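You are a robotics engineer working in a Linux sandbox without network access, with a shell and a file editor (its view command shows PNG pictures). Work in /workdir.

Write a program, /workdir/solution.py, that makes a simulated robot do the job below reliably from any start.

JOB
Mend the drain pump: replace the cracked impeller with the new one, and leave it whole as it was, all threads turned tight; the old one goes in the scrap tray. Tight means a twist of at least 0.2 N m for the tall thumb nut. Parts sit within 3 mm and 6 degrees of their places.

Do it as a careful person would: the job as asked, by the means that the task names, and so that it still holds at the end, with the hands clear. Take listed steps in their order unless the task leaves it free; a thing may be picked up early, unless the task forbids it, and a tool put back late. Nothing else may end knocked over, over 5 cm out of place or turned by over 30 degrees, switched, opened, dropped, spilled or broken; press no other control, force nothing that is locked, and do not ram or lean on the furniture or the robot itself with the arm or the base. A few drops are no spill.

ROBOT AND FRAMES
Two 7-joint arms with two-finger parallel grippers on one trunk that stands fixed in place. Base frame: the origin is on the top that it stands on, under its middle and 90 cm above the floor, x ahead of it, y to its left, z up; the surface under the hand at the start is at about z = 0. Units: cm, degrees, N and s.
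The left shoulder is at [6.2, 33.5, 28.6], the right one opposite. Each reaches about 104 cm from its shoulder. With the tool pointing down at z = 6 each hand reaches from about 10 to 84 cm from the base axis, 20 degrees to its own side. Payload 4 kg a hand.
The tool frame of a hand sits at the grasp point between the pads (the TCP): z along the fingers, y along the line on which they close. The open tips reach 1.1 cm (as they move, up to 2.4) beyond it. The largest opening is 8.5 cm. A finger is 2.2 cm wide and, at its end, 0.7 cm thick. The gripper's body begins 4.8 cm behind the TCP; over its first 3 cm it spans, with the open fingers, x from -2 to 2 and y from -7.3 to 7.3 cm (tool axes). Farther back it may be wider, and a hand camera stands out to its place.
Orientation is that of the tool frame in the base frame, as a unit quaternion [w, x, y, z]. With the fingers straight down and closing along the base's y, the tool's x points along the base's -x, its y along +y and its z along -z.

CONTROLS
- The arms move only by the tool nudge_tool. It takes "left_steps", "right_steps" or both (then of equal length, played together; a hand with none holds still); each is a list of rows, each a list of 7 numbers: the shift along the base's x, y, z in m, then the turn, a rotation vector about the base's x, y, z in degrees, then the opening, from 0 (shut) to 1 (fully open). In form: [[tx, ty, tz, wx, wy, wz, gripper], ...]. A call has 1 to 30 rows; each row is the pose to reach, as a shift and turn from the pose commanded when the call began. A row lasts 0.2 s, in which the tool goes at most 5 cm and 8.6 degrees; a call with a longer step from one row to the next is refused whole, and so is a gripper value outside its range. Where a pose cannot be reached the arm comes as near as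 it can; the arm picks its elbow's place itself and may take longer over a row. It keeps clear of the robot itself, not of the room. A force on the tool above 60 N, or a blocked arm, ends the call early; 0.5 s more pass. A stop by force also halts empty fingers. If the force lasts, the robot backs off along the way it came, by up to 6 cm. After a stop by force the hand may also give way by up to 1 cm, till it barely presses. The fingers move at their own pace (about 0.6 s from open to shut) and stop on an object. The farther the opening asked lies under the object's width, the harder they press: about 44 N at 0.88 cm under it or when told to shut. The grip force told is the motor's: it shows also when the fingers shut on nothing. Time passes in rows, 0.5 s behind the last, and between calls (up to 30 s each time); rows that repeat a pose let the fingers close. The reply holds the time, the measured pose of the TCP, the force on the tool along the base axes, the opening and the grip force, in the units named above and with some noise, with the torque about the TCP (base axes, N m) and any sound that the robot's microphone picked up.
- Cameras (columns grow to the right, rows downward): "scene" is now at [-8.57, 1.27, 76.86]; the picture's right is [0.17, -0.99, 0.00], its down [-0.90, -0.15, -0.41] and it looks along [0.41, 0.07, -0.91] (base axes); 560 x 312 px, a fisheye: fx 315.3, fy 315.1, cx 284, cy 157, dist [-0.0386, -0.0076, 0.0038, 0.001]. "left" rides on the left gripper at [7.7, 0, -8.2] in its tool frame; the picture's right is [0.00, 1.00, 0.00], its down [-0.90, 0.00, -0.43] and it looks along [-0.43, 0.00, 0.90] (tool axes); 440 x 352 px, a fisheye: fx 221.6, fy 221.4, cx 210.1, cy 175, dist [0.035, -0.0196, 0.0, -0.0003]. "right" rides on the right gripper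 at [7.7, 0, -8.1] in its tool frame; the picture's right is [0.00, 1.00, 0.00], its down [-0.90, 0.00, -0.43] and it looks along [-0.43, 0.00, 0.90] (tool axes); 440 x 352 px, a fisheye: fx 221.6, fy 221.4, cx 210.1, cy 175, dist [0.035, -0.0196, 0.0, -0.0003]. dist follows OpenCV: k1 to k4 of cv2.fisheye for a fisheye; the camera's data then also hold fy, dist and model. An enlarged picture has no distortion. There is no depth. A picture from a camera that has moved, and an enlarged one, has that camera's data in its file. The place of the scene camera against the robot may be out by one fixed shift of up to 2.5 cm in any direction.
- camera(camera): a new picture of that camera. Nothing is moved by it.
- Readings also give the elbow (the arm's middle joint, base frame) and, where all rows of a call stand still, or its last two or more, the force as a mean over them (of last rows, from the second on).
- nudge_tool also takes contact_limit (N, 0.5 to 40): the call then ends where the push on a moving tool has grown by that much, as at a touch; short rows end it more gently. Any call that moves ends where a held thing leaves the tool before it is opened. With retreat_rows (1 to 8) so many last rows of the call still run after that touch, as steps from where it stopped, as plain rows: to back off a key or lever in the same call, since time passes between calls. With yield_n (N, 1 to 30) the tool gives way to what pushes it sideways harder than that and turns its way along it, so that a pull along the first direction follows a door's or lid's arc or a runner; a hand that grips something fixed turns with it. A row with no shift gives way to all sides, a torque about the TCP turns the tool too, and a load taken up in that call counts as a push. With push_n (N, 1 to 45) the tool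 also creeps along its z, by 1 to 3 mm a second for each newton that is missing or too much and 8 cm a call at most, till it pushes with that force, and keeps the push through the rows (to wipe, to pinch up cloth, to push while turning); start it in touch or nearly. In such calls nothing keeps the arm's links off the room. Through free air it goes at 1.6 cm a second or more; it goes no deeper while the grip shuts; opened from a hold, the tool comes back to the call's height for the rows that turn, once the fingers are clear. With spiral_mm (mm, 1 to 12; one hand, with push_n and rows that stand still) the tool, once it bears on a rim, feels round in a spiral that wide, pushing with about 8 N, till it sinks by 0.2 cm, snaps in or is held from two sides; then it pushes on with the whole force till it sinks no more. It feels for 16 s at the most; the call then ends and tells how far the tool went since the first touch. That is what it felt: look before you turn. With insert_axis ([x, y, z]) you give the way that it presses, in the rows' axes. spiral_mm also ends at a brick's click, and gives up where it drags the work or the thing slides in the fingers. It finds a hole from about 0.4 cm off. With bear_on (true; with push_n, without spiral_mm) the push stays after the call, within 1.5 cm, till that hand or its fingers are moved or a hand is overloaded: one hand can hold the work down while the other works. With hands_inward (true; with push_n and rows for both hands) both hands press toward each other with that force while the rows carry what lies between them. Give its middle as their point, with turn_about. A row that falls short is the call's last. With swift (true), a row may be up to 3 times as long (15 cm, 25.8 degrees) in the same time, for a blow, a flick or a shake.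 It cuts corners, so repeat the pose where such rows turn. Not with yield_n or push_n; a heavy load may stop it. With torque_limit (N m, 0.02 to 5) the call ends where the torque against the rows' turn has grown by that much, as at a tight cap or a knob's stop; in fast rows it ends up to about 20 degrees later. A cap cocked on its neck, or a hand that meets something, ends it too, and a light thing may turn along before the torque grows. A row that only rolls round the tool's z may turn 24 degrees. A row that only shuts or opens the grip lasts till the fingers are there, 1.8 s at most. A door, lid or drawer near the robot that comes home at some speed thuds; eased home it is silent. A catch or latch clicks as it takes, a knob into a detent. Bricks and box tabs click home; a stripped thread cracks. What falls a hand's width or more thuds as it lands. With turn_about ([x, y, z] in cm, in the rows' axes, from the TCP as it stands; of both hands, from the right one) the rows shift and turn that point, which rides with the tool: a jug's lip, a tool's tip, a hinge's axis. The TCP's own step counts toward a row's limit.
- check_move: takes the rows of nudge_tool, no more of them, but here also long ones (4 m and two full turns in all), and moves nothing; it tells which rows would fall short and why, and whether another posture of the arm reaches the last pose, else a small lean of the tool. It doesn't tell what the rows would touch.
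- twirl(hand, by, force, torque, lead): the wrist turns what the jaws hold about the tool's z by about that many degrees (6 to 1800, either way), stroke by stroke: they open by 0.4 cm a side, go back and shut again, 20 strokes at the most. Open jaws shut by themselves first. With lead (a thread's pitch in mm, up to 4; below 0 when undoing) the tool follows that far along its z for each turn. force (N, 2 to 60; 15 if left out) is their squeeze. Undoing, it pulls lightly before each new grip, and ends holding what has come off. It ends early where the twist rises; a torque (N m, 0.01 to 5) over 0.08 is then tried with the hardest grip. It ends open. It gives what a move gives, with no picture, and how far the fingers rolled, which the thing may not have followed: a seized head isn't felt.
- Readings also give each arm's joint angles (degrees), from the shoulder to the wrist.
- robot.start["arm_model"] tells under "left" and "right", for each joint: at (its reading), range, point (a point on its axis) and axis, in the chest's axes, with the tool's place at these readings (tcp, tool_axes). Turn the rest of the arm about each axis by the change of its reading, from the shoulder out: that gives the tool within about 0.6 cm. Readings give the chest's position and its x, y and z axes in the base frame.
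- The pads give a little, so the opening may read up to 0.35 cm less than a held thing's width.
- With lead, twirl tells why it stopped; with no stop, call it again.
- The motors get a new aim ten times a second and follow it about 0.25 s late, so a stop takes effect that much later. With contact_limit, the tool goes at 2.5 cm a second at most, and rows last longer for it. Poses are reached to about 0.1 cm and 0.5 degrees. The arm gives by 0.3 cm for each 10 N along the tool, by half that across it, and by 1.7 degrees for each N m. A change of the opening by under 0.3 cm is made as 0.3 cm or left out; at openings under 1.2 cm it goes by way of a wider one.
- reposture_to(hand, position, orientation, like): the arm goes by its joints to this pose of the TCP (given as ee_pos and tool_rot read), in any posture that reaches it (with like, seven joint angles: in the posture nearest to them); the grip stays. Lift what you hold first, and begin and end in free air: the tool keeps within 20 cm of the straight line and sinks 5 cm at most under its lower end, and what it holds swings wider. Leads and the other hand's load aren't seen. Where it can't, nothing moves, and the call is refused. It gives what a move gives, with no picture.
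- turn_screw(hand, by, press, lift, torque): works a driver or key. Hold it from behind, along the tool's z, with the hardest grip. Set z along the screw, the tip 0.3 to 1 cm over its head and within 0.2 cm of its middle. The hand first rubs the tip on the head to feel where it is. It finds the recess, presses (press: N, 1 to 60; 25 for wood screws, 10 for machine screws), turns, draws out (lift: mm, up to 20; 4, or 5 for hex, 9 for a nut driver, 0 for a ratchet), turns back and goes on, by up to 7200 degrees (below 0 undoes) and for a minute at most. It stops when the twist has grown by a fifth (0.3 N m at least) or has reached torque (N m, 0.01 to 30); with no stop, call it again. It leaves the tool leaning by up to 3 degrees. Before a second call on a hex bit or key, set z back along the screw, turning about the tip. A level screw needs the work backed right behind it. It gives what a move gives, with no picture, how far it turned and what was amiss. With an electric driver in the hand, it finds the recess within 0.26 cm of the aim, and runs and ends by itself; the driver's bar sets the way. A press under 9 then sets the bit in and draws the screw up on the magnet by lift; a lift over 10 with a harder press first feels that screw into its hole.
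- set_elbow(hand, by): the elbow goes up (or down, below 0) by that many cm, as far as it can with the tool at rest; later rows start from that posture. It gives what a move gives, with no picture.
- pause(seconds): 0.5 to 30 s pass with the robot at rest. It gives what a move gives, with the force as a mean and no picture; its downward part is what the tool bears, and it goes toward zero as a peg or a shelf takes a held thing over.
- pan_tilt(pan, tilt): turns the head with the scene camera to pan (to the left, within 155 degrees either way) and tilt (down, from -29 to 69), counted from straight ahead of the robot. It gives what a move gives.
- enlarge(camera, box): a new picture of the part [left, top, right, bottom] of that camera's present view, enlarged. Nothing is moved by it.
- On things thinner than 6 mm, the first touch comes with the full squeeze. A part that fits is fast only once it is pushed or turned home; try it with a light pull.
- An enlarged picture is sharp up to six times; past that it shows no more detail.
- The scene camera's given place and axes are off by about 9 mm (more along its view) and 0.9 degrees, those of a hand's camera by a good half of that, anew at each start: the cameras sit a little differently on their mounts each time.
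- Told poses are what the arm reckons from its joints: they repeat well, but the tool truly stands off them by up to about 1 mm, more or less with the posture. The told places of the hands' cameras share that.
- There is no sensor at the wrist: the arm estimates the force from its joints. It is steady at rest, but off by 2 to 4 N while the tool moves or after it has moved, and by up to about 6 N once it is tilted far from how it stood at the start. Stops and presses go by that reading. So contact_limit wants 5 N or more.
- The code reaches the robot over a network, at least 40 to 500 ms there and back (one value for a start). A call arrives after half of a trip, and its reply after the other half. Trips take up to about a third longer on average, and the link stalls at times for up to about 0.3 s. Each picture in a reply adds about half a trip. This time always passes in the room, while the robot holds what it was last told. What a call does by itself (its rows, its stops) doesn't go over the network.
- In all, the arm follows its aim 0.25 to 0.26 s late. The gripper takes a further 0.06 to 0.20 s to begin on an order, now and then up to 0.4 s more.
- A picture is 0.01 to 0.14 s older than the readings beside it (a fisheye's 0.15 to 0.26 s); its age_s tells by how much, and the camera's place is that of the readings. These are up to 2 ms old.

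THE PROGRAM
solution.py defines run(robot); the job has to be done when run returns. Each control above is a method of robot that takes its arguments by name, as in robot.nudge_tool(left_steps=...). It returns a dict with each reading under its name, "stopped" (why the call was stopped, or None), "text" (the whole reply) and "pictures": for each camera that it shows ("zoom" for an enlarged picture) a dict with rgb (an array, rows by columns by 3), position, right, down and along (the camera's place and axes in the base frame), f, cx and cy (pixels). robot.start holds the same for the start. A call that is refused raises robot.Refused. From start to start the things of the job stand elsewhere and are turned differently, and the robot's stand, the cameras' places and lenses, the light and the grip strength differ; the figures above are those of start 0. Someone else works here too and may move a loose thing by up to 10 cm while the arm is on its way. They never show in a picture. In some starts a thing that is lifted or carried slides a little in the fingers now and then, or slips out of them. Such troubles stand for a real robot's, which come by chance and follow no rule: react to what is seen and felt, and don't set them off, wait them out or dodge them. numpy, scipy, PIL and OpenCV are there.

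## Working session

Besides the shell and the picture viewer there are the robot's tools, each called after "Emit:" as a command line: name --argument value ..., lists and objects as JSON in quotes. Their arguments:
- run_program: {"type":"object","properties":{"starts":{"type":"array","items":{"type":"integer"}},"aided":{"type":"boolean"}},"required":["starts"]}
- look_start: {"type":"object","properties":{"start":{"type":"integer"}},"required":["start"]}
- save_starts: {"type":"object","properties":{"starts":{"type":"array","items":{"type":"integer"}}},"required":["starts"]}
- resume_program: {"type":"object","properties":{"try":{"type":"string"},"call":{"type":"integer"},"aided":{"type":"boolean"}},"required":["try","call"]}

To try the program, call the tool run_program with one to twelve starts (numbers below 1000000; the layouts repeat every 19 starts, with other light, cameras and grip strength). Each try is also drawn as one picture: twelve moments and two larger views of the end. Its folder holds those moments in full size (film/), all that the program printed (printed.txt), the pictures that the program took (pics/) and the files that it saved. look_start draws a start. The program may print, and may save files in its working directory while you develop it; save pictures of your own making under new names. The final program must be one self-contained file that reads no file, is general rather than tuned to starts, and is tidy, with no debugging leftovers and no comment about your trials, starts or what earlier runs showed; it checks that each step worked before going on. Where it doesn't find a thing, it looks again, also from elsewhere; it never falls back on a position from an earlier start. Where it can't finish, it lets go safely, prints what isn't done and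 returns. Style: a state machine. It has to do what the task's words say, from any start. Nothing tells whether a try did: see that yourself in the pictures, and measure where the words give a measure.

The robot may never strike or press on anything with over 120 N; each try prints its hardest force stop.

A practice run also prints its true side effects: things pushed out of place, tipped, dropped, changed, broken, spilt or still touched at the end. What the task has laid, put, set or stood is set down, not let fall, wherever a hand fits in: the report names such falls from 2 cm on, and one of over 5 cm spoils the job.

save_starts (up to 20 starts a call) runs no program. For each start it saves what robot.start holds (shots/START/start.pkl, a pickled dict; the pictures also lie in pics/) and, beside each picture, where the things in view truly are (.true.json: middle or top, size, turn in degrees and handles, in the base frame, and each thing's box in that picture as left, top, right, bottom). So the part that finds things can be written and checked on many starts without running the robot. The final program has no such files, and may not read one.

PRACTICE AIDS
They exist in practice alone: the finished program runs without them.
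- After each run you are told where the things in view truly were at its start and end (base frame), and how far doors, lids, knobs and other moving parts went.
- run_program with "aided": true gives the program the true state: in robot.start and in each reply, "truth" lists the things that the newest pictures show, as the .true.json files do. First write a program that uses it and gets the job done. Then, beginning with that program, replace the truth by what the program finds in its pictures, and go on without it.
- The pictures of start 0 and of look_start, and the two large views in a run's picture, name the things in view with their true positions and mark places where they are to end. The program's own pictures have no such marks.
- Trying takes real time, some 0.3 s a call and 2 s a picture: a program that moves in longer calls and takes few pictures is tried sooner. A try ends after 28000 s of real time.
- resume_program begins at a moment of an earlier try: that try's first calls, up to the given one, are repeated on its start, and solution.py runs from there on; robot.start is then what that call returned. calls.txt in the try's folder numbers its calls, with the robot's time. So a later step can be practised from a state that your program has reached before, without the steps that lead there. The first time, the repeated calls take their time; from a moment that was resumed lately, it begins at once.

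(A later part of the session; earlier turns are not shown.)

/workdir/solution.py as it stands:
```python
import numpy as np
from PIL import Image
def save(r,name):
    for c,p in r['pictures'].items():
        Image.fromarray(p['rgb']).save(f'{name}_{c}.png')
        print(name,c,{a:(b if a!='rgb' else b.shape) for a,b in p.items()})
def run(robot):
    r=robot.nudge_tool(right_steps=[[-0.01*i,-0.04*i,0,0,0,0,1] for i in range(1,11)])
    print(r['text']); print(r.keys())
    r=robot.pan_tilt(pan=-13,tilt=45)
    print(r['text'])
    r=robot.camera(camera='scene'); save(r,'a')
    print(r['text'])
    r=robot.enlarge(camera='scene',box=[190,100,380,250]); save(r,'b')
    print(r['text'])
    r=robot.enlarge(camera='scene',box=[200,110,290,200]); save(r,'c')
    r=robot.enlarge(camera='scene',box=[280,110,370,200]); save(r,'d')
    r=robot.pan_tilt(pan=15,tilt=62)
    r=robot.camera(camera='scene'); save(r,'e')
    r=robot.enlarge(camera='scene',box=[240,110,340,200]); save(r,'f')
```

View /workdir/runs/002_start0/film.png

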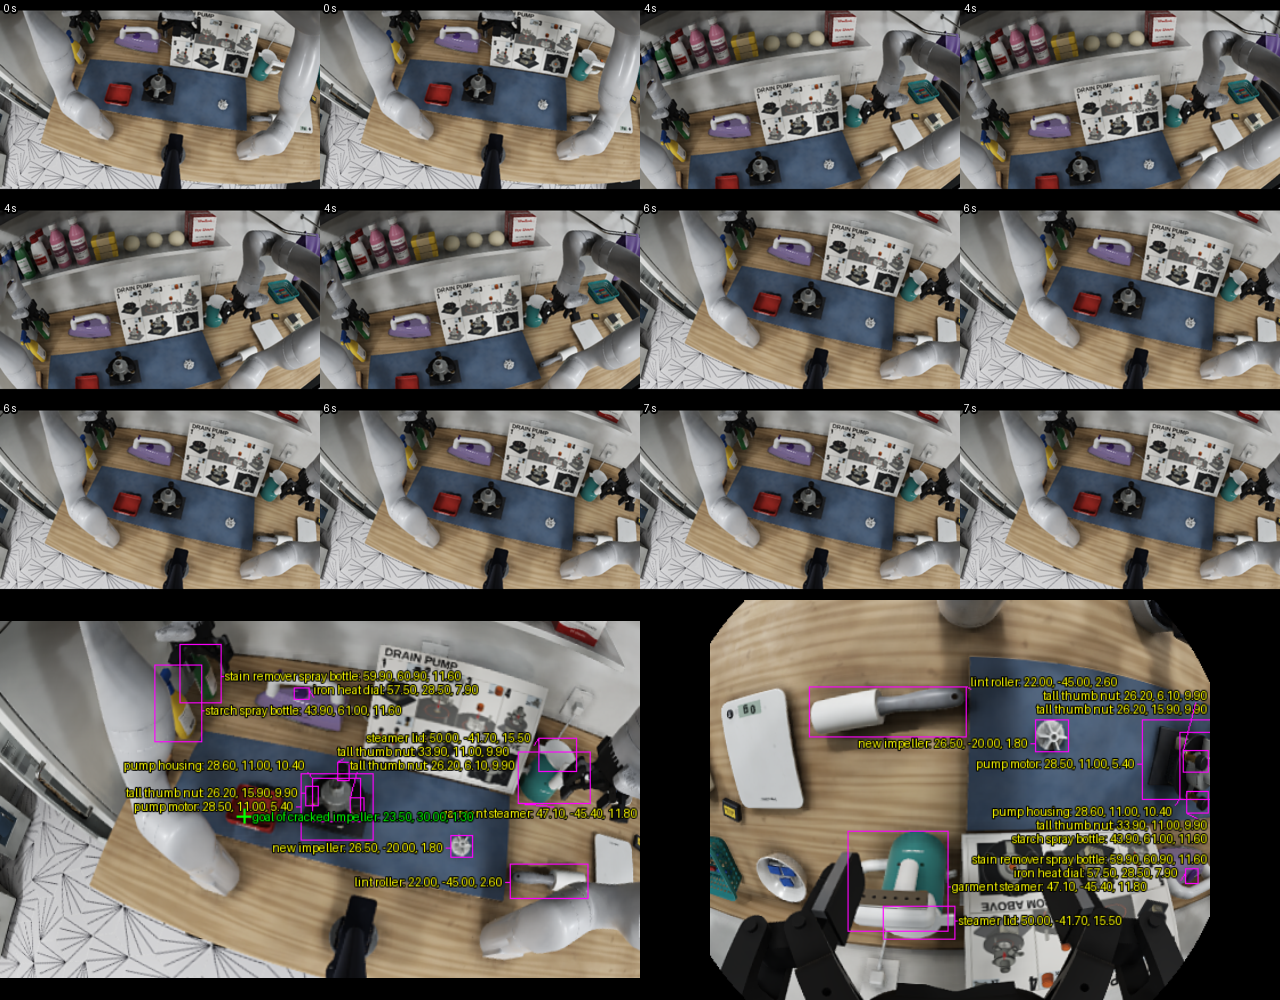

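View /workdir/runs/002_start0/b_zoom.png

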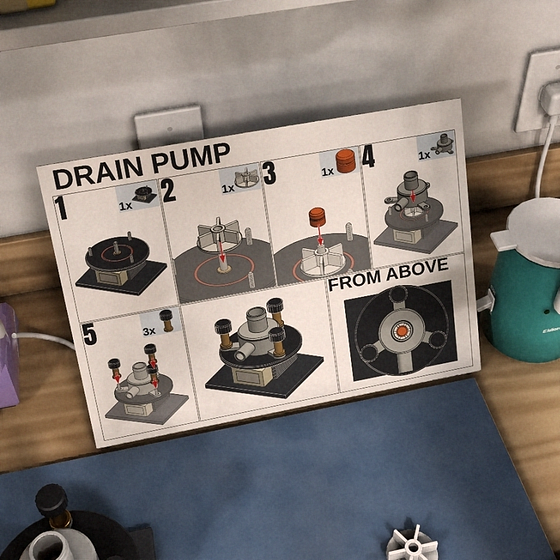

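View /workdir/runs/002_start0/c_zoom.png

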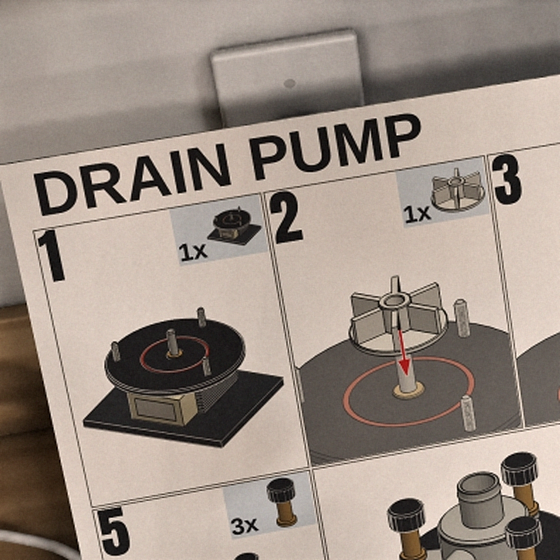

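View /workdir/runs/002_start0/d_zoom.png

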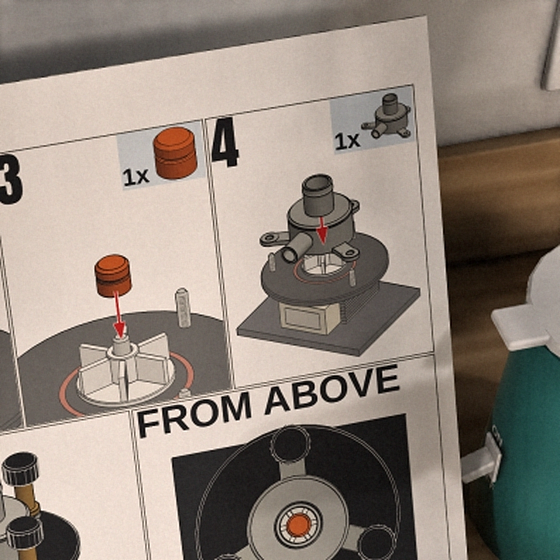

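View /workdir/runs/002_start0/f_zoom.png

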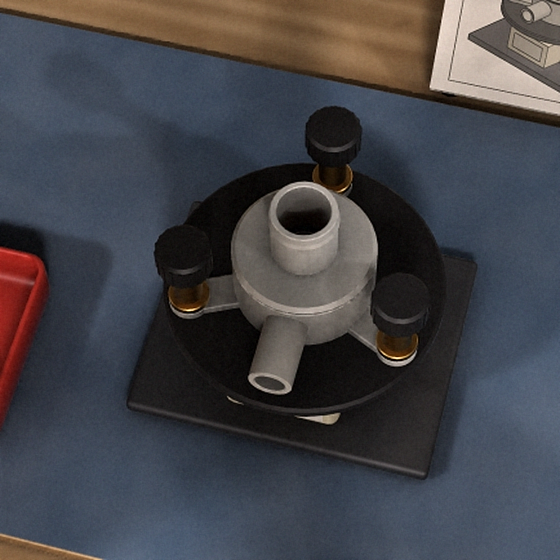

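```bash
cd /workdir; cat > tools/lib0.py <<'E'
import numpy as np, json, pickle, cv2
from PIL import Image
from scipy.spatial.transform import Rotation as Rot
np.set_printoptions(precision=3,suppress=True,linewidth=160)
DOWN=Rot.from_quat([0,1,0,0])
def q2R(q): return Rot.from_quat([q[1],q[2],q[3],q[0]])
def yawR(y): return Rot.from_euler('z',y,degrees=True)*DOWN
class Arm:
    def __init__(s,robot,side):
        s.robot=robot; s.side=side; s.r=robot.start; s.sync(s.r); s.g=min(1,s.r[side+'_gripper_width']/8.5)
    def sync(s,r):
        s.r=r; s.p=np.array(r[s.side+'_ee_pos'],float); s.R=q2R(r[s.side+'_tool_rot'])
    @property
    def mp(s): return np.array(s.r[s.side+'_ee_pos'])
    @property
    def mR(s): return q2R(s.r[s.side+'_tool_rot'])
    def info(s,tag=''):
        r=s.r;k=s.side+'_'
        print(tag,'t',r['clock'],'p',r[k+'ee_pos'],'rv',(s.mR*DOWN.inv()).as_rotvec(degrees=True),'F',r[k+'wrist_force'],'T',r[k+'ft_torque'],'w',r[k+'gripper_width'],r[k+'finger_force'],'J',r[k+'joint angles'],'stop',r['stopped'])
        known=('clock','left_','right_','chest','head ','right joints','left joints')
        for l in r['text'].split('\n'):
            if not l.startswith(known): print('    >',l)
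    def move(s,p=None,R=None,g=None,step=4.0,astep=8.0,hold=0,**kw):
        p=s.p if p is None else np.array(p,float); R=s.R if R is None else R; g=s.g if g is None else g
        d=p-s.p; rv=(R*s.R.inv()).as_rotvec(degrees=True)
        n=max(1,int(np.ceil(max(np.linalg.norm(d)/step,np.linalg.norm(rv)/astep))))
        if n+hold>30:
            s.move(s.p+d/2,Rot.from_rotvec(rv/2,degrees=True)*s.R,g,step,astep,**kw); return s.move(p,R,g,step,astep,hold,**kw)
        rows=[[*(d*i/n/100),*(rv*i/n),g] for i in range(1,n+1)]
        rows+= [rows[-1]]*hold
        r=s.robot.nudge_tool(**{s.side+'_steps':[[float(x) for x in w] for w in rows]},**kw)
        s.r=r; s.g=g
        if r['stopped'] or 'push_n' in kw: s.sync(r)
        else: s.p=p; s.R=R
        return r
def save(r,name):
    for c,p in r['pictures'].items():
        Image.fromarray(p['rgb']).save(f'{name}.png')
    pickle.dump(r,open(name+'.pkl','wb'))
def project(pic,P):
    P=np.atleast_2d(P)-pic['position']; x=P@pic['right']; y=P@pic['down']; z=P@pic['along']
    if pic.get('model')=='fisheye':
        r=np.hypot(x,y)+1e-12; th=np.arctan2(r,z); k=pic['dist']; d=th*(1+k[0]*th**2+k[1]*th**4+k[2]*th**6+k[3]*th**8)
        return np.c_[pic['cx']+pic['f']*d*x/r,pic['cy']+pic['fy']*d*y/r]
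    return np.c_[pic['cx']+pic['f']*x/z,pic['cy']+pic['f']*y/z]
def zoom_at(robot,arm,P,half,name=None,cam=None):
    pic=dict(robot.start['pictures'][arm.side]) if arm.side in robot.start['pictures'] else None
    if pic is None: pic=dict(f=221.6,fy=221.4,cx=210.1,cy=175.,dist=[0.035,-0.0196,0,-0.0003],model='fisheye')
    M=arm.mR.as_matrix()
    pic.update(position=arm.mp+M@[7.7,0,-8.15],right=M@[0,1,0],down=M@[-.9025,0,-.4307],along=M@[-.4307,0,.9025])
    u,v=project(pic,np.array(P,float))[0]
    u=np.clip(u,half,440-half); v=np.clip(v,half,352-half)
    r=robot.enlarge(camera=arm.side,box=[int(u-half),int(v-half),int(u+half),int(v+half)])
    if name: save(r,name)
    return r
def truth(r,name):
    return [t for t in r.get('truth',[]) if t['name']==name]
E
cat > tools/e1.py <<'E'
def run(robot):
    a=Arm(robot,'right')
    a.move([26.5+3,-20,12]); a.info()
    save(robot.camera(camera='right'),'a0')
    r=zoom_at(robot,a,[26.5,-20,2.7],45,'a1'); print(r['text'],{k:v for k,v in r['pictures']['zoom'].items() if k!='rgb'})
    a.move([26.5+7.7,-20,6]); a.info()
    zoom_at(robot,a,[26.5,-20,2.7],50,'a2')
    a.move([30,-20,22]); a.move([32,-12,24],Rot.from_euler('y',-15,degrees=True)*DOWN); a.info()
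    save(robot.camera(camera='right'),'b0')
    a.move([28.5,11,22],DOWN); a.info()
    save(robot.camera(camera='right'),'c0')
    zoom_at(robot,a,[28.5,11,10],80,'c1')
    a.move([28.5+7.7,11,20],DOWN); a.info()
    zoom_at(robot,a,[28.5,11,10],80,'c2')
    a.move([28.5,-15,22],DOWN)
    robot.pan_tilt(pan=-13,tilt=48)
    r=robot.camera(camera='scene'); pic=r['pictures']['scene']
    for i,P in enumerate([[57,-8,19],[57,-17,19],[57,-27,19],[50,2,7],[50,-12,7],[50,-27,7]]):
        u,v=project(pic,np.array(P,float))[0]
        save(robot.enlarge(camera='scene',box=[int(u-28),int(v-28),int(u+28),int(v+28)]),f'l{i}')
E
cat tools/lib0.py tools/e1.py > solution.py
```

```text
(no output)
```

Emit:
run_program --starts '[0]' --aided true

```text
start 0: the program ran to its end; ended at 15 s after 22 calls; force stops 0; side effects: none; picture: runs/003_start0/film.png
truly, at the start (base frame, cm): pump motor middle [28.5, 11.0, 5.4], turned -90.0 degrees; new impeller middle [26.5, -20.0, 1.8], turned -90.0 degrees; pump housing middle [28.6, 11.0, 10.4], turned -90.0 degrees; shaft cap middle [28.5, 11.0, 9.9], turned -90.0 degrees; tall thumb nut middle [33.9, 11.0, 9.9], turned -90.0 degrees; tall thumb nut middle [26.2, 15.9, 9.9], turned -90.0 degrees; tall thumb nut middle [26.2, 6.1, 9.9], turned -90.0 degrees; cracked impeller middle [28.5, 11.0, 8.2], turned -90.0 degrees; scrap top [23.5, 30.0, 1.3], turned -90.0 degrees; starch trigger middle [40.4, 60.3, 18.1], turned to -0.0 degrees (shut 0.0, open 20.0); stain remover trigger middle [56.5, 59.7, 18.1], turned to -0.0 degrees (shut 0.0, open 20.0); starch spray bottle middle [43.9, 61.0, 11.6], turned -170.0 degrees; iron heat dial middle [57.5, 28.5, 7.9], turned to 0.0 degrees (shut 0.0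, open 270.0); stain remover spray bottle middle [59.9, 60.9, 11.6], turned -160.0 degrees; leaflet middle [54.0, -12.8, 13.7], turned -90.0 degrees; blue project board middle [29.5, 11.0, 0.5], turned -90.0 degrees
truly, at the end (base frame, cm): pump motor middle [28.5, 11.0, 5.4], turned -90.0 degrees; new impeller middle [26.5, -20.0, 1.8], turned -90.0 degrees; pump housing middle [28.6, 11.0, 10.4], turned -90.0 degrees; tall thumb nut middle [33.9, 11.0, 9.9], turned -90.0 degrees; tall thumb nut middle [26.2, 15.9, 9.9], turned -90.0 degrees; tall thumb nut middle [26.2, 6.1, 9.9], turned -90.0 degrees; scrap top [23.5, 30.0, 1.3], turned -90.0 degrees; starch trigger middle [40.4, 60.3, 18.1], turned to -0.0 degrees (shut 0.0, open 20.0); starch spray bottle middle [43.9, 61.0, 11.6], turned -170.0 degrees; leaflet middle [54.0, -12.8, 13.7], turned -90.0 degrees; iron heat dial middle [57.5, 28.5, 7.9], turned to 0.0 degrees (shut 0.0, open 270.0); stain remover spray bottle middle [59.9, 60.9, 11.6], turned -160.0 degrees; iron middle [57.5, 30.0, 7.6], turned -90.0 degrees; blue project board middle [29.5, 11.0, 0.5], turned -90.0 degrees; steamer switch middle [50.0, -35.7, 5.6], turned to -0.0 degrees (shut 0.0, open 50.0); steamer lid middle [50.0, -41.7, 15.5], turned to -0.0 degrees (shut 0.0, open 95.0)
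truly, parts that move: starch trigger turns from 0 (shut) to 20 (open) degrees: -0 at the start, -0 to -0 on the way, -0 at the end; stain remover trigger turns from 0 (shut) to 20 (open) degrees: -0 at the start, -0 to -0 on the way, -0 at the end; iron heat dial turns from 0 (shut) to 270 (open) degrees: 0 at the start, 0 to 0 on the way, 0 at the end; steamer lid turns from 0 (shut) to 95 (open) degrees: -0 at the start, -0 to -0 on the way, -0 at the end; steamer switch turns from 0 (shut) to 50 (open) degrees: -0 at the start, -0 to -0 on the way, -0 at the end
 t 2.3 p [29.43, -20.01, 11.96] rv [0.115 0.    0.   ] F [0.3, -0.5, -0.4] T [0.03, 0.12, 0.15] w 8.53 0.0 J [33.0, 13.5, 5.1, 134.1, -2.3, 32.4, 153.9] stop None
4.61 times; it has an f, cx and cy of its own {'position': array([ 21.66, -19.99,  20.12]), 'right': array([-0.001,  1.   ,  0.001]), 'down': array([ 0.902, -0.   ,  0.431]), 'along': array([ 0.431,  0.001, -0.902]), 'f': 1021.8, 'cx': 225.4, 'cy': 416.3, 'age_s': 0.193}
 t 3.7 p [34.19, -20.02, 5.95] rv [0.    0.229 0.   ] F [-0.7, -1.0, -0.6] T [0.18, 0.05, 0.21] w 8.53 0.0 J [24.4, 27.2, -0.1, 130.5, 0.0, 22.4, 155.6] stop None
 t 6.5 p [32.01, -11.95, 24.05] rv [ -0.23  -14.818   0.115] F [0.6, -2.4, -0.4] T [0.39, 0.18, 0.16] w 8.53 0.0 J [36.5, 2.1, -13.1, 120.0, 15.8, 49.5, 121.2] stop None
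 t 8.4 p [28.46, 11.03, 21.93] rv [0.    0.115 0.   ] F [0.7, -0.3, -0.7] T [0.01, 0.17, 0.06] w 8.53 0.1 J [51.8, 30.6, -17.6, 83.5, 9.6, 67.5, 109.2] stop None
 t 9.8 p [36.24, 11.01, 20.04] rv [0.115 0.344 0.   ] F [-0.6, -0.4, -0.8] T [0.12, 0.04, 0.02] w 8.53 0.1 J [45.5, 36.7, -17.2, 76.4, 10.7, 68.5, 116.6] stop None
```

```bash
cd /workdir; cat > tools/mont.py <<'E'
import sys
from PIL import Image, ImageDraw
out=sys.argv[1]; cols=int(sys.argv[2]); sz=int(sys.argv[3]); fs=sys.argv[4:]
rows=(len(fs)+cols-1)//cols
M=Image.new('RGB',(cols*sz,rows*sz))
for i,f in enumerate(fs):
    im=Image.open(f).convert('RGB'); s=sz/max(im.size); im=im.resize((int(im.width*s),int(im.height*s)),Image.LANCZOS)
    ImageDraw.Draw(im).text((3,3),f.split('/')[-1] if len(set(x.split('/')[1] for x in fs if '/' in x))<2 else f[5:],fill=(255,255,0))
    M.paste(im,((i%cols)*sz,(i//cols)*sz))
M.save(out)
E
R=runs/003_start0; python3 tools/mont.py v/m1.png 3 480 $R/a0.png $R/a1.png $R/a2.png $R/c0.png $R/c1.png $R/c2.png; python3 tools/mont.py v/m2.png 3 480 $R/l?.png
```

```text
(no output)
```

View /workdir/v/m1.png

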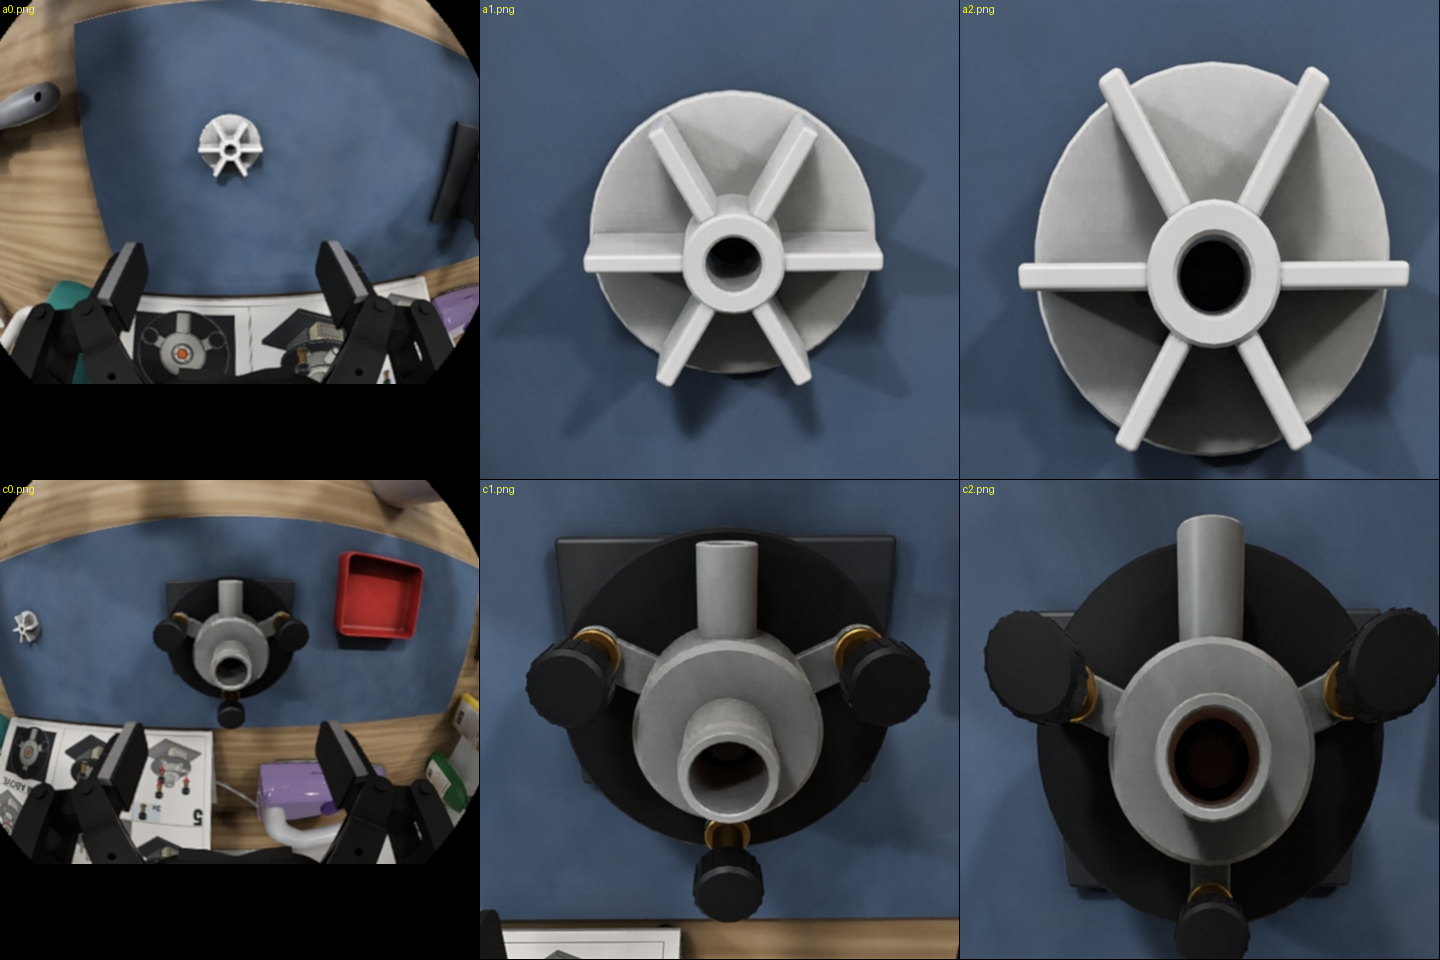

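View /workdir/v/m2.png

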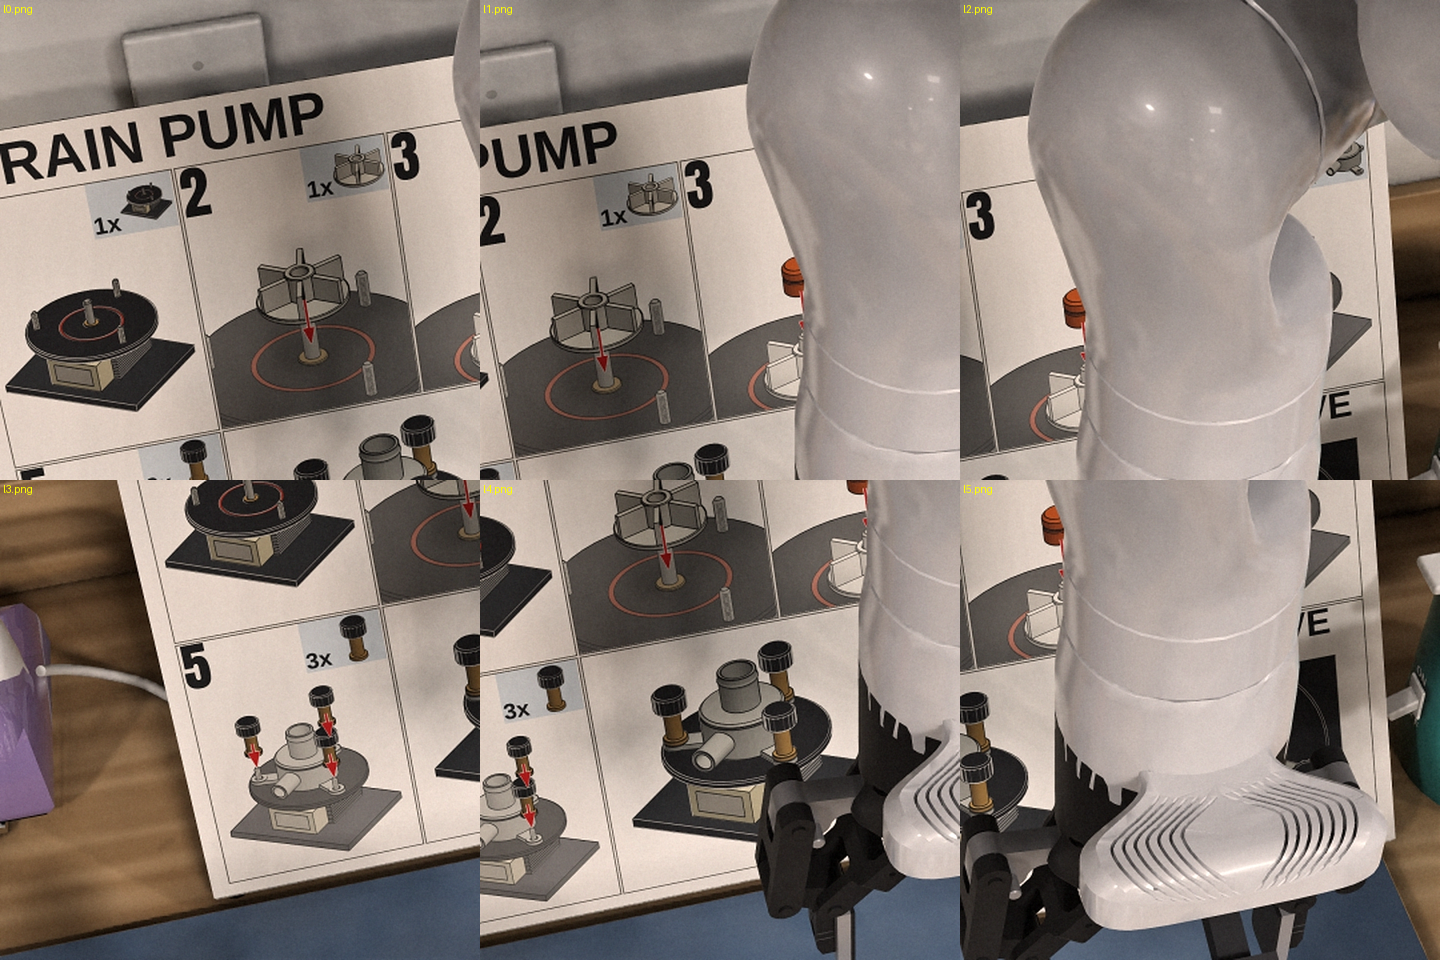

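```bash
cd /workdir; cat > tools/e2.py <<'E'
def side(robot,a,name,P):
    pass
def run(robot):
    a=Arm(robot,'right')
    a.move([28.5,11,22],DOWN)
    # oblique views
    for i,(yaw,tilt) in enumerate([(90,40),(45,30),(0,0)]):
        R=Rot.from_euler('z',yaw,degrees=True)*Rot.from_euler('y',-tilt,degrees=True)*DOWN
        p=np.array([28.5,11,10])-R.apply([0,0,11])
        a.move(p+[0,0,3],R); a.move(p,R); a.info()
        zoom_at(robot,a,[28.5,11,9],75,f'o{i}')
        a.move(p+[0,0,3],R)
    a.move([33.9,11,20],DOWN,g=0.45)
    a.move([33.9,11,13.2],step=2,contact_limit=8); a.info()
    r=zoom_at(robot,a,[33.9,11,11],60,'n0')
    a.move(g=0.2,hold=2); a.info()
    r=zoom_at(robot,a,[33.9,11,11],60,'n1')
    for k in range(3):
        r=robot.twirl(hand='right',by=-1800,force=30,lead=-1.0,torque=1.0); a.sync(r); a.info()
        r=zoom_at(robot,a,[33.9,11,11],60,f'n{k+2}')
        print(truth(r,'tall thumb nut'),truth(r,'pump motor'))
        if a.r['right_finger_force']>3: break
E
cat tools/lib0.py tools/e2.py > solution.py
```

```text
(no output)
```

Emit:
run_program --starts '[0]' --aided true

```text
start 0: the program ran to its end; ended at 230 s after 24 calls; force stops 0; side effects: dp nut0 is still touched; picture: runs/004_start0/film.png
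truly, at the start (base frame, cm): pump motor middle [28.5, 11.0, 5.4], turned -90.0 degrees; new impeller middle [26.5, -20.0, 1.8], turned -90.0 degrees; pump housing middle [28.6, 11.0, 10.4], turned -90.0 degrees; shaft cap middle [28.5, 11.0, 9.9], turned -90.0 degrees; tall thumb nut middle [33.9, 11.0, 9.9], turned -90.0 degrees; tall thumb nut middle [26.2, 15.9, 9.9], turned -90.0 degrees; tall thumb nut middle [26.2, 6.1, 9.9], turned -90.0 degrees; cracked impeller middle [28.5, 11.0, 8.2], turned -90.0 degrees; scrap top [23.5, 30.0, 1.3], turned -90.0 degrees; starch trigger middle [40.4, 60.3, 18.1], turned to -0.0 degrees (shut 0.0, open 20.0); stain remover trigger middle [56.5, 59.7, 18.1], turned to -0.0 degrees (shut 0.0, open 20.0); starch spray bottle middle [43.9, 61.0, 11.6], turned -170.0 degrees; iron heat dial middle [57.5, 28.5, 7.9], turned to 0.0 degrees (shut 0.0, open 270.0); stain remover spray bottle middle [59.9, 60.9, 11.6], turned -160.0 degrees; leaflet middle [54.0, -12.8, 13.7], turned -90.0 degrees; blue project board middle [29.5, 11.0, 0.5], turned -90.0 degrees
truly, at the end (base frame, cm): pump motor middle [28.5, 11.0, 5.4], turned -90.0 degrees; new impeller middle [26.5, -20.0, 1.8], turned -90.0 degrees; pump housing middle [28.6, 11.0, 10.4], turned -90.0 degrees; tall thumb nut middle [33.9, 11.0, 11.0], turned -9.0 degrees; tall thumb nut middle [26.2, 15.9, 9.9], turned -90.0 degrees; tall thumb nut middle [26.2, 6.1, 9.9], turned -90.0 degrees; scrap top [23.5, 30.0, 1.3], turned -90.0 degrees; blue project board middle [29.5, 11.0, 0.5], turned -90.0 degrees; starch trigger middle [40.4, 60.3, 18.1], turned to -0.0 degrees (shut 0.0, open 20.0); starch spray bottle middle [43.9, 61.0, 11.6], turned -170.0 degrees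; scrap tray middle [23.5, 30.0, 2.3], turned -90.0 degrees; iron heat dial middle [57.5, 28.5, 7.9], turned to 0.0 degrees (shut 0.0, open 270.0); stain remover spray bottle middle [59.9, 60.9, 11.6], turned -160.0 degrees; leaflet middle [54.0, -12.8, 13.7], turned -90.0 degrees; iron middle [57.5, 30.0, 7.6], turned -90.0 degrees; iron cord middle [62.2, 1.9, 3.4]
truly, parts that move: starch trigger turns from 0 (shut) to 20 (open) degrees: -0 at the start, -0 to -0 on the way, -0 at the end; stain remover trigger turns from 0 (shut) to 20 (open) degrees: -0 at the start, -0 to -0 on the way, -0 at the end; iron heat dial turns from 0 (shut) to 270 (open) degrees: 0 at the start, 0 to 0 on the way, 0 at the end
33.86, 11.05, 13.17] rv [ 0.    -0.115  0.115] F [0.3, -1.2, -0.5] T [0.25, 0.17, 0.1] w 2.49 26.1 J [36.6, 44.0, -37.2, 84.8, 28.8, 60.9, 99.9] stop None
 t 91.4 p [33.85, 10.98, 13.54] rv [ 0.124 -0.995 79.448] F [0.4, -0.9, -1.7] T [0.11, 0.1, 0.05] w 3.71 0.1 J [27.1, 51.5, -58.7, 85.3, 46.4, 68.6, 166.5] stop None
    > fingers rolled: -800.0
    > strokes: 5
[{'name': 'tall thumb nut', 'centre': [33.9, 11.0, 10.1], 'size': [2.5, 2.5, 4.6], 'yaw': -11.0, 'tilt': 0, 'foot_top_z': [7.8, 12.4]}, {'name': 'tall thumb nut', 'centre': [26.2, 15.9, 9.9], 'size': [2.5, 2.5, 4.6], 'yaw': -90.0, 'tilt': 0, 'foot_top_z': [7.6, 12.2]}, {'name': 'tall thumb nut', 'centre': [26.2, 6.1, 9.9], 'size': [2.5, 2.5, 4.6], 'yaw': -90.0, 'tilt': 0, 'foot_top_z': [7.6, 12.2]}] [{'name': 'pump motor', 'centre': [28.5, 11.0, 5.4], 'size': [15.0, 13.2, 9.0], 'yaw': -90.0, 'tilt': 0, 'foot_top_z': [0.9, 9.9]}]
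 t 162.3 p [33.9, 11.02, 13.79] rv [ 0.746 -0.746 79.448] F [1.4, -0.3, -0.9] T [0.09, 0.16, -0.04] w 3.71 0.2 J [26.4, 52.0, -60.0, 84.9, 46.6, 69.4, 166.7] stop None
    > fingers rolled: -720.0
    > strokes: 5
[{'name': 'tall thumb nut', 'centre': [33.9, 11.0, 10.3], 'size': [2.5, 2.5, 4.6], 'yaw': -10.0, 'tilt': 0, 'foot_top_z': [8.0, 12.6]}, {'name': 'tall thumb nut', 'centre': [26.2, 15.9, 9.9], 'size': [2.5, 2.5, 4.6], 'yaw': -90.0, 'tilt': 0, 'foot_top_z': [7.6, 12.2]}, {'name': 'tall thumb nut', 'centre': [26.2, 6.1, 9.9], 'size': [2.5, 2.5, 4.6], 'yaw': -90.0, 'tilt': 0, 'foot_top_z': [7.6, 12.2]}] [{'name': 'pump motor', 'centre': [28.5, 11.0, 5.4], 'size': [15.0, 13.2, 9.0], 'yaw': -90.0, 'tilt': 0, 'foot_top_z': [0.9, 9.9]}]
 t 229.7 p [33.86, 11.04, 14.53] rv [ 1.243  0.124 79.197] F [0.5, -1.3, -2.6] T [0.16, 0.18, 0.11] w 2.49 43.7 J [26.0, 52.1, -60.9, 83.7, 45.7, 70.9, 167.3] stop it has come off its thread and is still held
    > fingers rolled: -720.0
    > strokes: 5
    > stopped: it has come off its thread and is still held
[{'name': 'tall thumb nut', 'centre': [33.9, 11.0, 11.0], 'size': [2.5, 2.5, 4.6], 'yaw': -9.0, 'tilt': 1, 'foot_top_z': [8.7, 13.3]}, {'name': 'tall thumb nut', 'centre': [26.2, 15.9, 9.9], 'size': [2.5, 2.5, 4.6], 'yaw': -90.0, 'tilt': 0, 'foot_top_z': [7.6, 12.2]}, {'name': 'tall thumb nut', 'centre': [26.2, 6.1, 9.9], 'size': [2.5, 2.5, 4.6], 'yaw': -90.0, 'tilt': 0, 'foot_top_z': [7.6, 12.2]}] [{'name': 'pump motor', 'centre': [28.5, 11.0, 5.4], 'size': [15.0, 13.2, 9.0], 'yaw': -90.0, 'tilt': 0, 'foot_top_z': [0.9, 9.9]}]
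```

```bash
cd /workdir; R=runs/004_start0; cat $R/calls.txt; head -c 2500 $R/printed.txt; ls -la --time-style=full-iso $R $R/pics runs/003_start0| cut -c30-; python3 tools/mont.py v/m1.png 4 400 $R/o?.png $R/n?.png
```

```text
1 1.4 s nudge_tool
2 4.8 s nudge_tool
3 5.6 s nudge_tool
4 5.6 s enlarge
5 6.5 s nudge_tool
6 8.4 s nudge_tool
7 9.2 s nudge_tool
8 9.2 s enlarge
9 10.1 s nudge_tool
10 12.1 s nudge_tool
11 12.8 s nudge_tool
12 12.8 s enlarge
13 13.7 s nudge_tool
14 14.7 s nudge_tool
15 17.9 s nudge_tool
16 18.0 s enlarge
17 20.2 s nudge_tool
18 20.2 s enlarge
19 91.4 s twirl
20 91.5 s enlarge
21 162.3 s twirl
22 162.4 s enlarge
23 229.7 s twirl
24 229.8 s enlarge
 t 5.6 p [28.47, 3.96, 18.44] rv [ 31.303 -31.174  85.76 ] F [-0.3, -0.9, -0.1] T [0.26, 0.05, 0.22] w 8.53 0.1 J [-13.9, 37.4, -72.8, 130.7, 61.2, 9.3, 166.8] stop None
 t 9.2 p [24.66, 7.09, 19.48] rv [ 11.772 -28.537  43.995] F [0.1, -0.9, -0.7] T [0.29, 0.13, 0.1] w 8.53 0.0 J [42.3, 16.9, -39.9, 124.4, 62.2, 30.7, 94.6] stop None
 t 12.8 p [28.5, 11.01, 20.99] rv [0.    0.    0.229] F [0.6, -1.1, -1.2] T [0.17, 0.07, 0.06] w 8.53 0.0 J [38.9, 35.8, -40.5, 84.0, 24.0, 69.1, 97.5] stop None
 t 17.9 p [33.86, 11.07, 13.17] rv [ 0.    -0.115  0.115] F [0.5, -1.2, -0.3] T [0.22, 0.18, 0.11] w 3.83 0.1 J [36.6, 44.0, -37.2, 84.7, 28.8, 60.9, 100.0] stop None
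 t 20.2 p [33.86, 11.05, 13.17] rv [ 0.    -0.115  0.115] F [0.3, -1.2, -0.5] T [0.25, 0.17, 0.1] w 2.49 26.1 J [36.6, 44.0, -37.2, 84.8, 28.8, 60.9, 99.9] stop None
 t 91.4 p [33.85, 10.98, 13.54] rv [ 0.124 -0.995 79.448] F [0.4, -0.9, -1.7] T [0.11, 0.1, 0.05] w 3.71 0.1 J [27.1, 51.5, -58.7, 85.3, 46.4, 68.6, 166.5] stop None
    > fingers rolled: -800.0
    > strokes: 5
[{'name': 'tall thumb nut', 'centre': [33.9, 11.0, 10.1], 'size': [2.5, 2.5, 4.6], 'yaw': -11.0, 'tilt': 0, 'foot_top_z': [7.8, 12.4]}, {'name': 'tall thumb nut', 'centre': [26.2, 15.9, 9.9], 'size': [2.5, 2.5, 4.6], 'yaw': -90.0, 'tilt': 0, 'foot_top_z': [7.6, 12.2]}, {'name': 'tall thumb nut', 'centre': [26.2, 6.1, 9.9], 'size': [2.5, 2.5, 4.6], 'yaw': -90.0, 'tilt': 0, 'foot_top_z': [7.6, 12.2]}] [{'name': 'pump motor', 'centre': [28.5, 11.0, 5.4], 'size': [15.0, 13.2, 9.0], 'yaw': -90.0, 'tilt': 0, 'foot_top_z': [0.9, 9.9]}]
 t 162.3 p [33.9, 11.02, 13.79] rv [ 0.746 -0.746 79.448] F [1.4, -0.3, -0.9] T [0.09, 0.16, -0.04] w 3.71 0.2 J [26.4, 52.0, -60.0, 84.9, 46.6, 69.4, 166.7] stop None
    > fingers rolled: -720.0
    > strokes: 5
[{'name': 'tall thumb nut', 'centre': [33.9, 11.0, 10.3], 'size': [2.5, 2.5, 4.6], 'yaw': -10.0, 'tilt': 0, 'foot_top_z': [8.0, 12.6]}, {'name': 'tall thumb nut', 'centre': [26.2, 15.9, 9.9], 'size': [2.5, 2.5, 4.6], 'yaw': -90.0, 'tilt': 0, 'foot_top_z': [7.6, 12.2]}, {'name': 'tall thumb nut', 'centre': [26.2, 6.1, 9.9], 'size': [2.5, 2.5, 4.6], 'yaw': -90.0, 'tilt': 0, 'foot_top_z': [7.6, 12.2]}] [{'name': 'pump motor', 'centre': [28.5, 11.0, 5.4], 'size': [15.0, 13.2, 9.0], 'yaw': -90.0, 'tilt': 0, 'foot_top_z': [0.9, 9.9]}]
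 t 229.7 p [33.86, 11.04, 14.53] rv [ 1.243  0.124 79.197] F [0.5, -1.3, -2.6] T [0.16, 0.18, 0.11] w 2.49 43.7 J [26.0, 52.1, -60.9, 83.7, 45.7, 70.9, 167.3] stop it has c

096 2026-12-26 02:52:06.335791504 +0000 .
096 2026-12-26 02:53:54.971786625 +0000 ..
702 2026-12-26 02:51:22.013603302 +0000 a0.pkl
275 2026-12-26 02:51:22.011793495 +0000 a0.png
840 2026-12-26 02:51:23.032306303 +0000 a1.pkl
999 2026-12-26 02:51:23.027793449 +0000 a1.png
818 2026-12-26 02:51:25.479557338 +0000 a2.pkl
105 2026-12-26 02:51:25.475793339 +0000 a2.png
674 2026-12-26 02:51:31.539793067 +0000 b0.pkl
628 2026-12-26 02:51:31.535793067 +0000 b0.png
656 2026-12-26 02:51:35.325105084 +0000 c0.pkl
379 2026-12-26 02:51:35.323792897 +0000 c0.png
794 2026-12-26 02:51:36.467274111 +0000 c1.pkl
850 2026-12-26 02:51:36.463792846 +0000 c1.png
794 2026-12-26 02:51:39.303078176 +0000 c2.pkl
310 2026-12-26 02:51:39.299792718 +0000 c2.png
392 1970-01-01 00:00:00.000000000 +0000 calls.txt
096 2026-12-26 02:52:06.327791505 +0000 film
222 1970-01-01 00:00:00.000000000 +0000 film.png
813 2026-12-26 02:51:48.011018887 +0000 l0.pkl
341 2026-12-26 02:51:48.007792327 +0000 l0.png
813 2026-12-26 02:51:49.637388308 +0000 l1.pkl
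496 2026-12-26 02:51:49.635792254 +0000 l1.png
813 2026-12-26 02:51:51.265806491 +0000 l2.pkl
622 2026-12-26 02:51:51.263792181 +0000 l2.png
813 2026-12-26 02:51:52.878272257 +0000 l3.pkl
184 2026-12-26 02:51:52.875792109 +0000 l3.png
813 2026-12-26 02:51:54.409776164 +0000 l4.pkl
499 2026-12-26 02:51:54.407792040 +0000 l4.png
813 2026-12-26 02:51:55.994490104 +0000 l5.pkl
768 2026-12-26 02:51:55.991791969 +0000 l5.png
096 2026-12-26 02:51:55.805631990 +0000 pics
094 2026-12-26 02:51:38.291792764 +0000 printed.txt
261 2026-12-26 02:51:16.794862730 +0000 solution.py



096 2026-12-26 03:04:14.803758789 +0000 .
096 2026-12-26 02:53:54.971786625 +0000 ..
452 1970-01-01 00:00:00.000000000 +0000 calls.txt
096 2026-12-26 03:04:14.787758790 +0000 film
525 1970-01-01 00:00:00.000000000 +0000 film.png
794 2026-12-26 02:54:28.967737691 +0000 n0.pkl
196 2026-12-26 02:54:28.963785099 +0000 n0.png
794 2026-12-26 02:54:36.594928252 +0000 n1.pkl
459 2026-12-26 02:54:36.591784756 +0000 n1.png
794 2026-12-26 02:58:04.630490769 +0000 n2.pkl
948 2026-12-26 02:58:04.627775414 +0000 n2.png
794 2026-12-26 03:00:58.308810520 +0000 n3.pkl
669 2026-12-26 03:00:58.303767614 +0000 n3.png
794 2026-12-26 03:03:29.756179211 +0000 n4.pkl
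939 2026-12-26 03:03:29.751760813 +0000 n4.png
791 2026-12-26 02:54:06.253299709 +0000 o0.pkl
082 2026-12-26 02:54:06.251786119 +0000 o0.png
794 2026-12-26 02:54:12.713135736 +0000 o1.pkl
478 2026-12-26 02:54:12.711785829 +0000 o1.png
794 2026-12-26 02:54:19.743444920 +0000 o2.pkl
473 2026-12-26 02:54:19.739785513 +0000 o2.png
096 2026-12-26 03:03:29.639472597 +0000 pics
177 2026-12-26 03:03:29.756179211 +0000 printed.txt
166 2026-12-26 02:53:54.976495647 +0000 solution.py



96 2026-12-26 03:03:29.639472597 +0000 .
96 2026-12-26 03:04:14.803758789 +0000 ..
65 1970-01-01 00:00:00.000000000 +0000 000_left.json
83 1970-01-01 00:00:00.000000000 +0000 000_left.png
62 1970-01-01 00:00:00.000000000 +0000 000_right.json
73 1970-01-01 00:00:00.000000000 +0000 000_right.png
70 1970-01-01 00:00:00.000000000 +0000 000_scene.json
78 1970-01-01 00:00:00.000000000 +0000 000_scene.png
90 1970-01-01 00:00:00.000000000 +0000 005_zoom.json
20 1970-01-01 00:00:00.000000000 +0000 005_zoom.png
96 1970-01-01 00:00:00.000000000 +0000 009_zoom.json
84 1970-01-01 00:00:00.000000000 +0000 009_zoom.png
92 1970-01-01 00:00:00.000000000 +0000 014_zoom.json
02 1970-01-01 00:00:00.000000000 +0000 014_zoom.png
91 1970-01-01 00:00:00.000000000 +0000 019_zoom.json
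17 1970-01-01 00:00:00.000000000 +0000 019_zoom.png
90 1970-01-01 00:00:00.000000000 +0000 021_zoom.json
57 1970-01-01 00:00:00.000000000 +0000 021_zoom.png
92 1970-01-01 00:00:00.000000000 +0000 024_zoom.json
67 1970-01-01 00:00:00.000000000 +0000 024_zoom.png
93 1970-01-01 00:00:00.000000000 +0000 027_zoom.json
01 1970-01-01 00:00:00.000000000 +0000 027_zoom.png
92 1970-01-01 00:00:00.000000000 +0000 030_zoom.json
30 1970-01-01 00:00:00.000000000 +0000 030_zoom.png
```

View /workdir/v/m1.png

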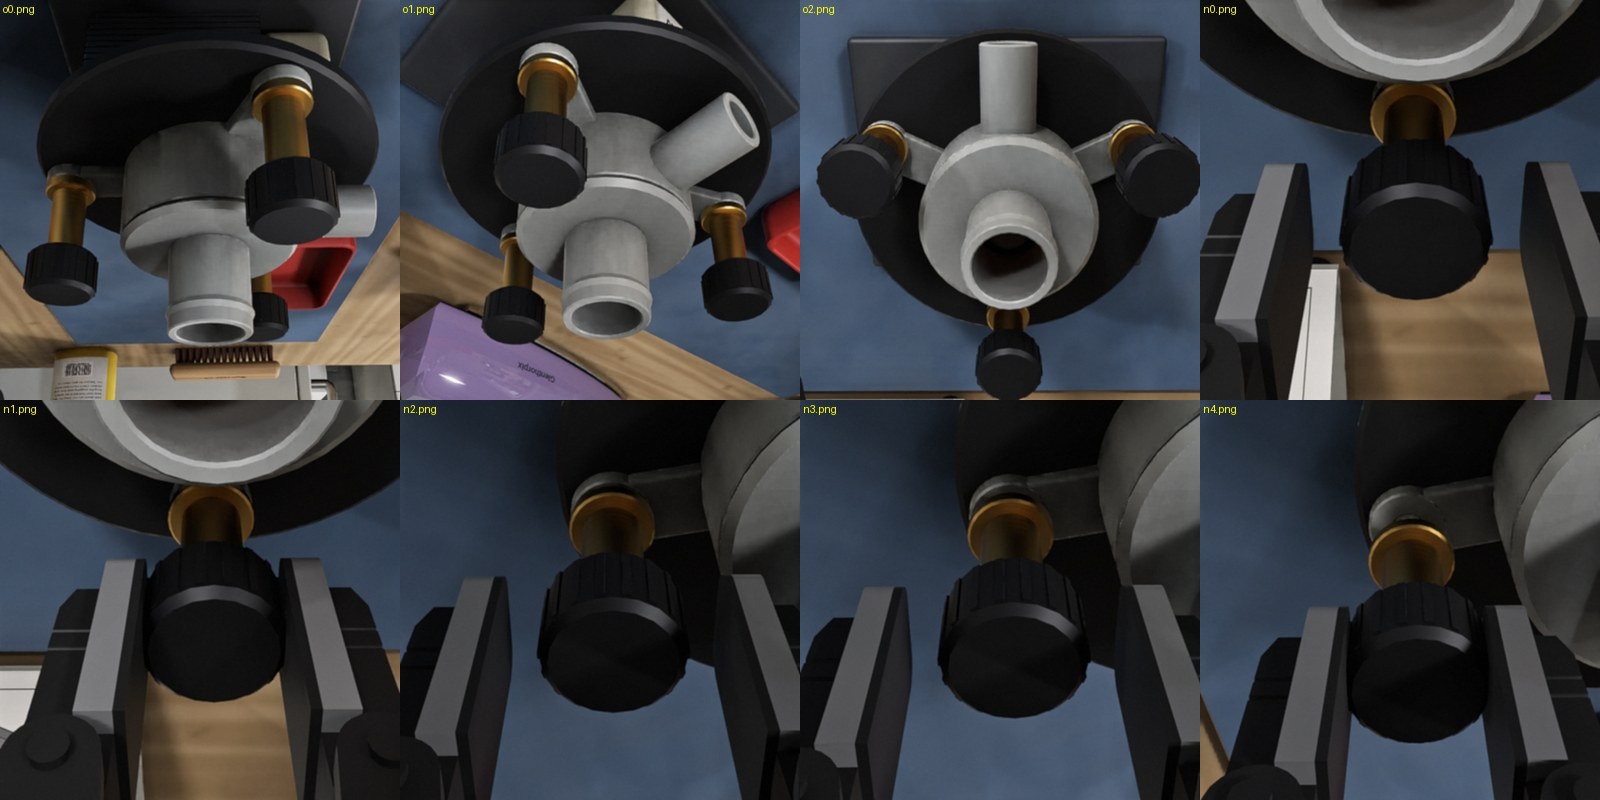

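```bash
cd /workdir; cat > tools/e3.py <<'E'
import time
def run(robot):
    print('wall',time.time())
    a=Arm(robot,'right')
    robot.pan_tilt(pan=10,tilt=62)
    r=robot.camera(camera='scene'); save(r,'scene')
    C=np.array(truth(r,'pump motor')[0]['centre'])*[1,1,0]
    I=np.array(truth(r,'new impeller')[0]['centre'])*[1,1,0]
    a.move([32,2,30],DOWN); a.info()
    save(robot.camera(camera='right'),'wide')
    for i,(yaw,z) in enumerate([(0,21),(-90,24),(-180,21)]):
        if yaw: 
            a.move(R=yawR(yaw),astep=23)
        a.move(C+[0,0,z],hold=2); a.info()
        zoom_at(robot,a,C+[0,0,10],85,f'p{i}')
    a.move(R=yawR(-90),astep=23)
    a.move(I+[0,0,21]); a.move(I+[0,0,9],hold=2); a.info()
    zoom_at(robot,a,I+[0,0,2],55,f'i0')
    print('wall',time.time())
E
cat tools/lib0.py tools/e3.py > solution.py
```

```text
(no output)
```

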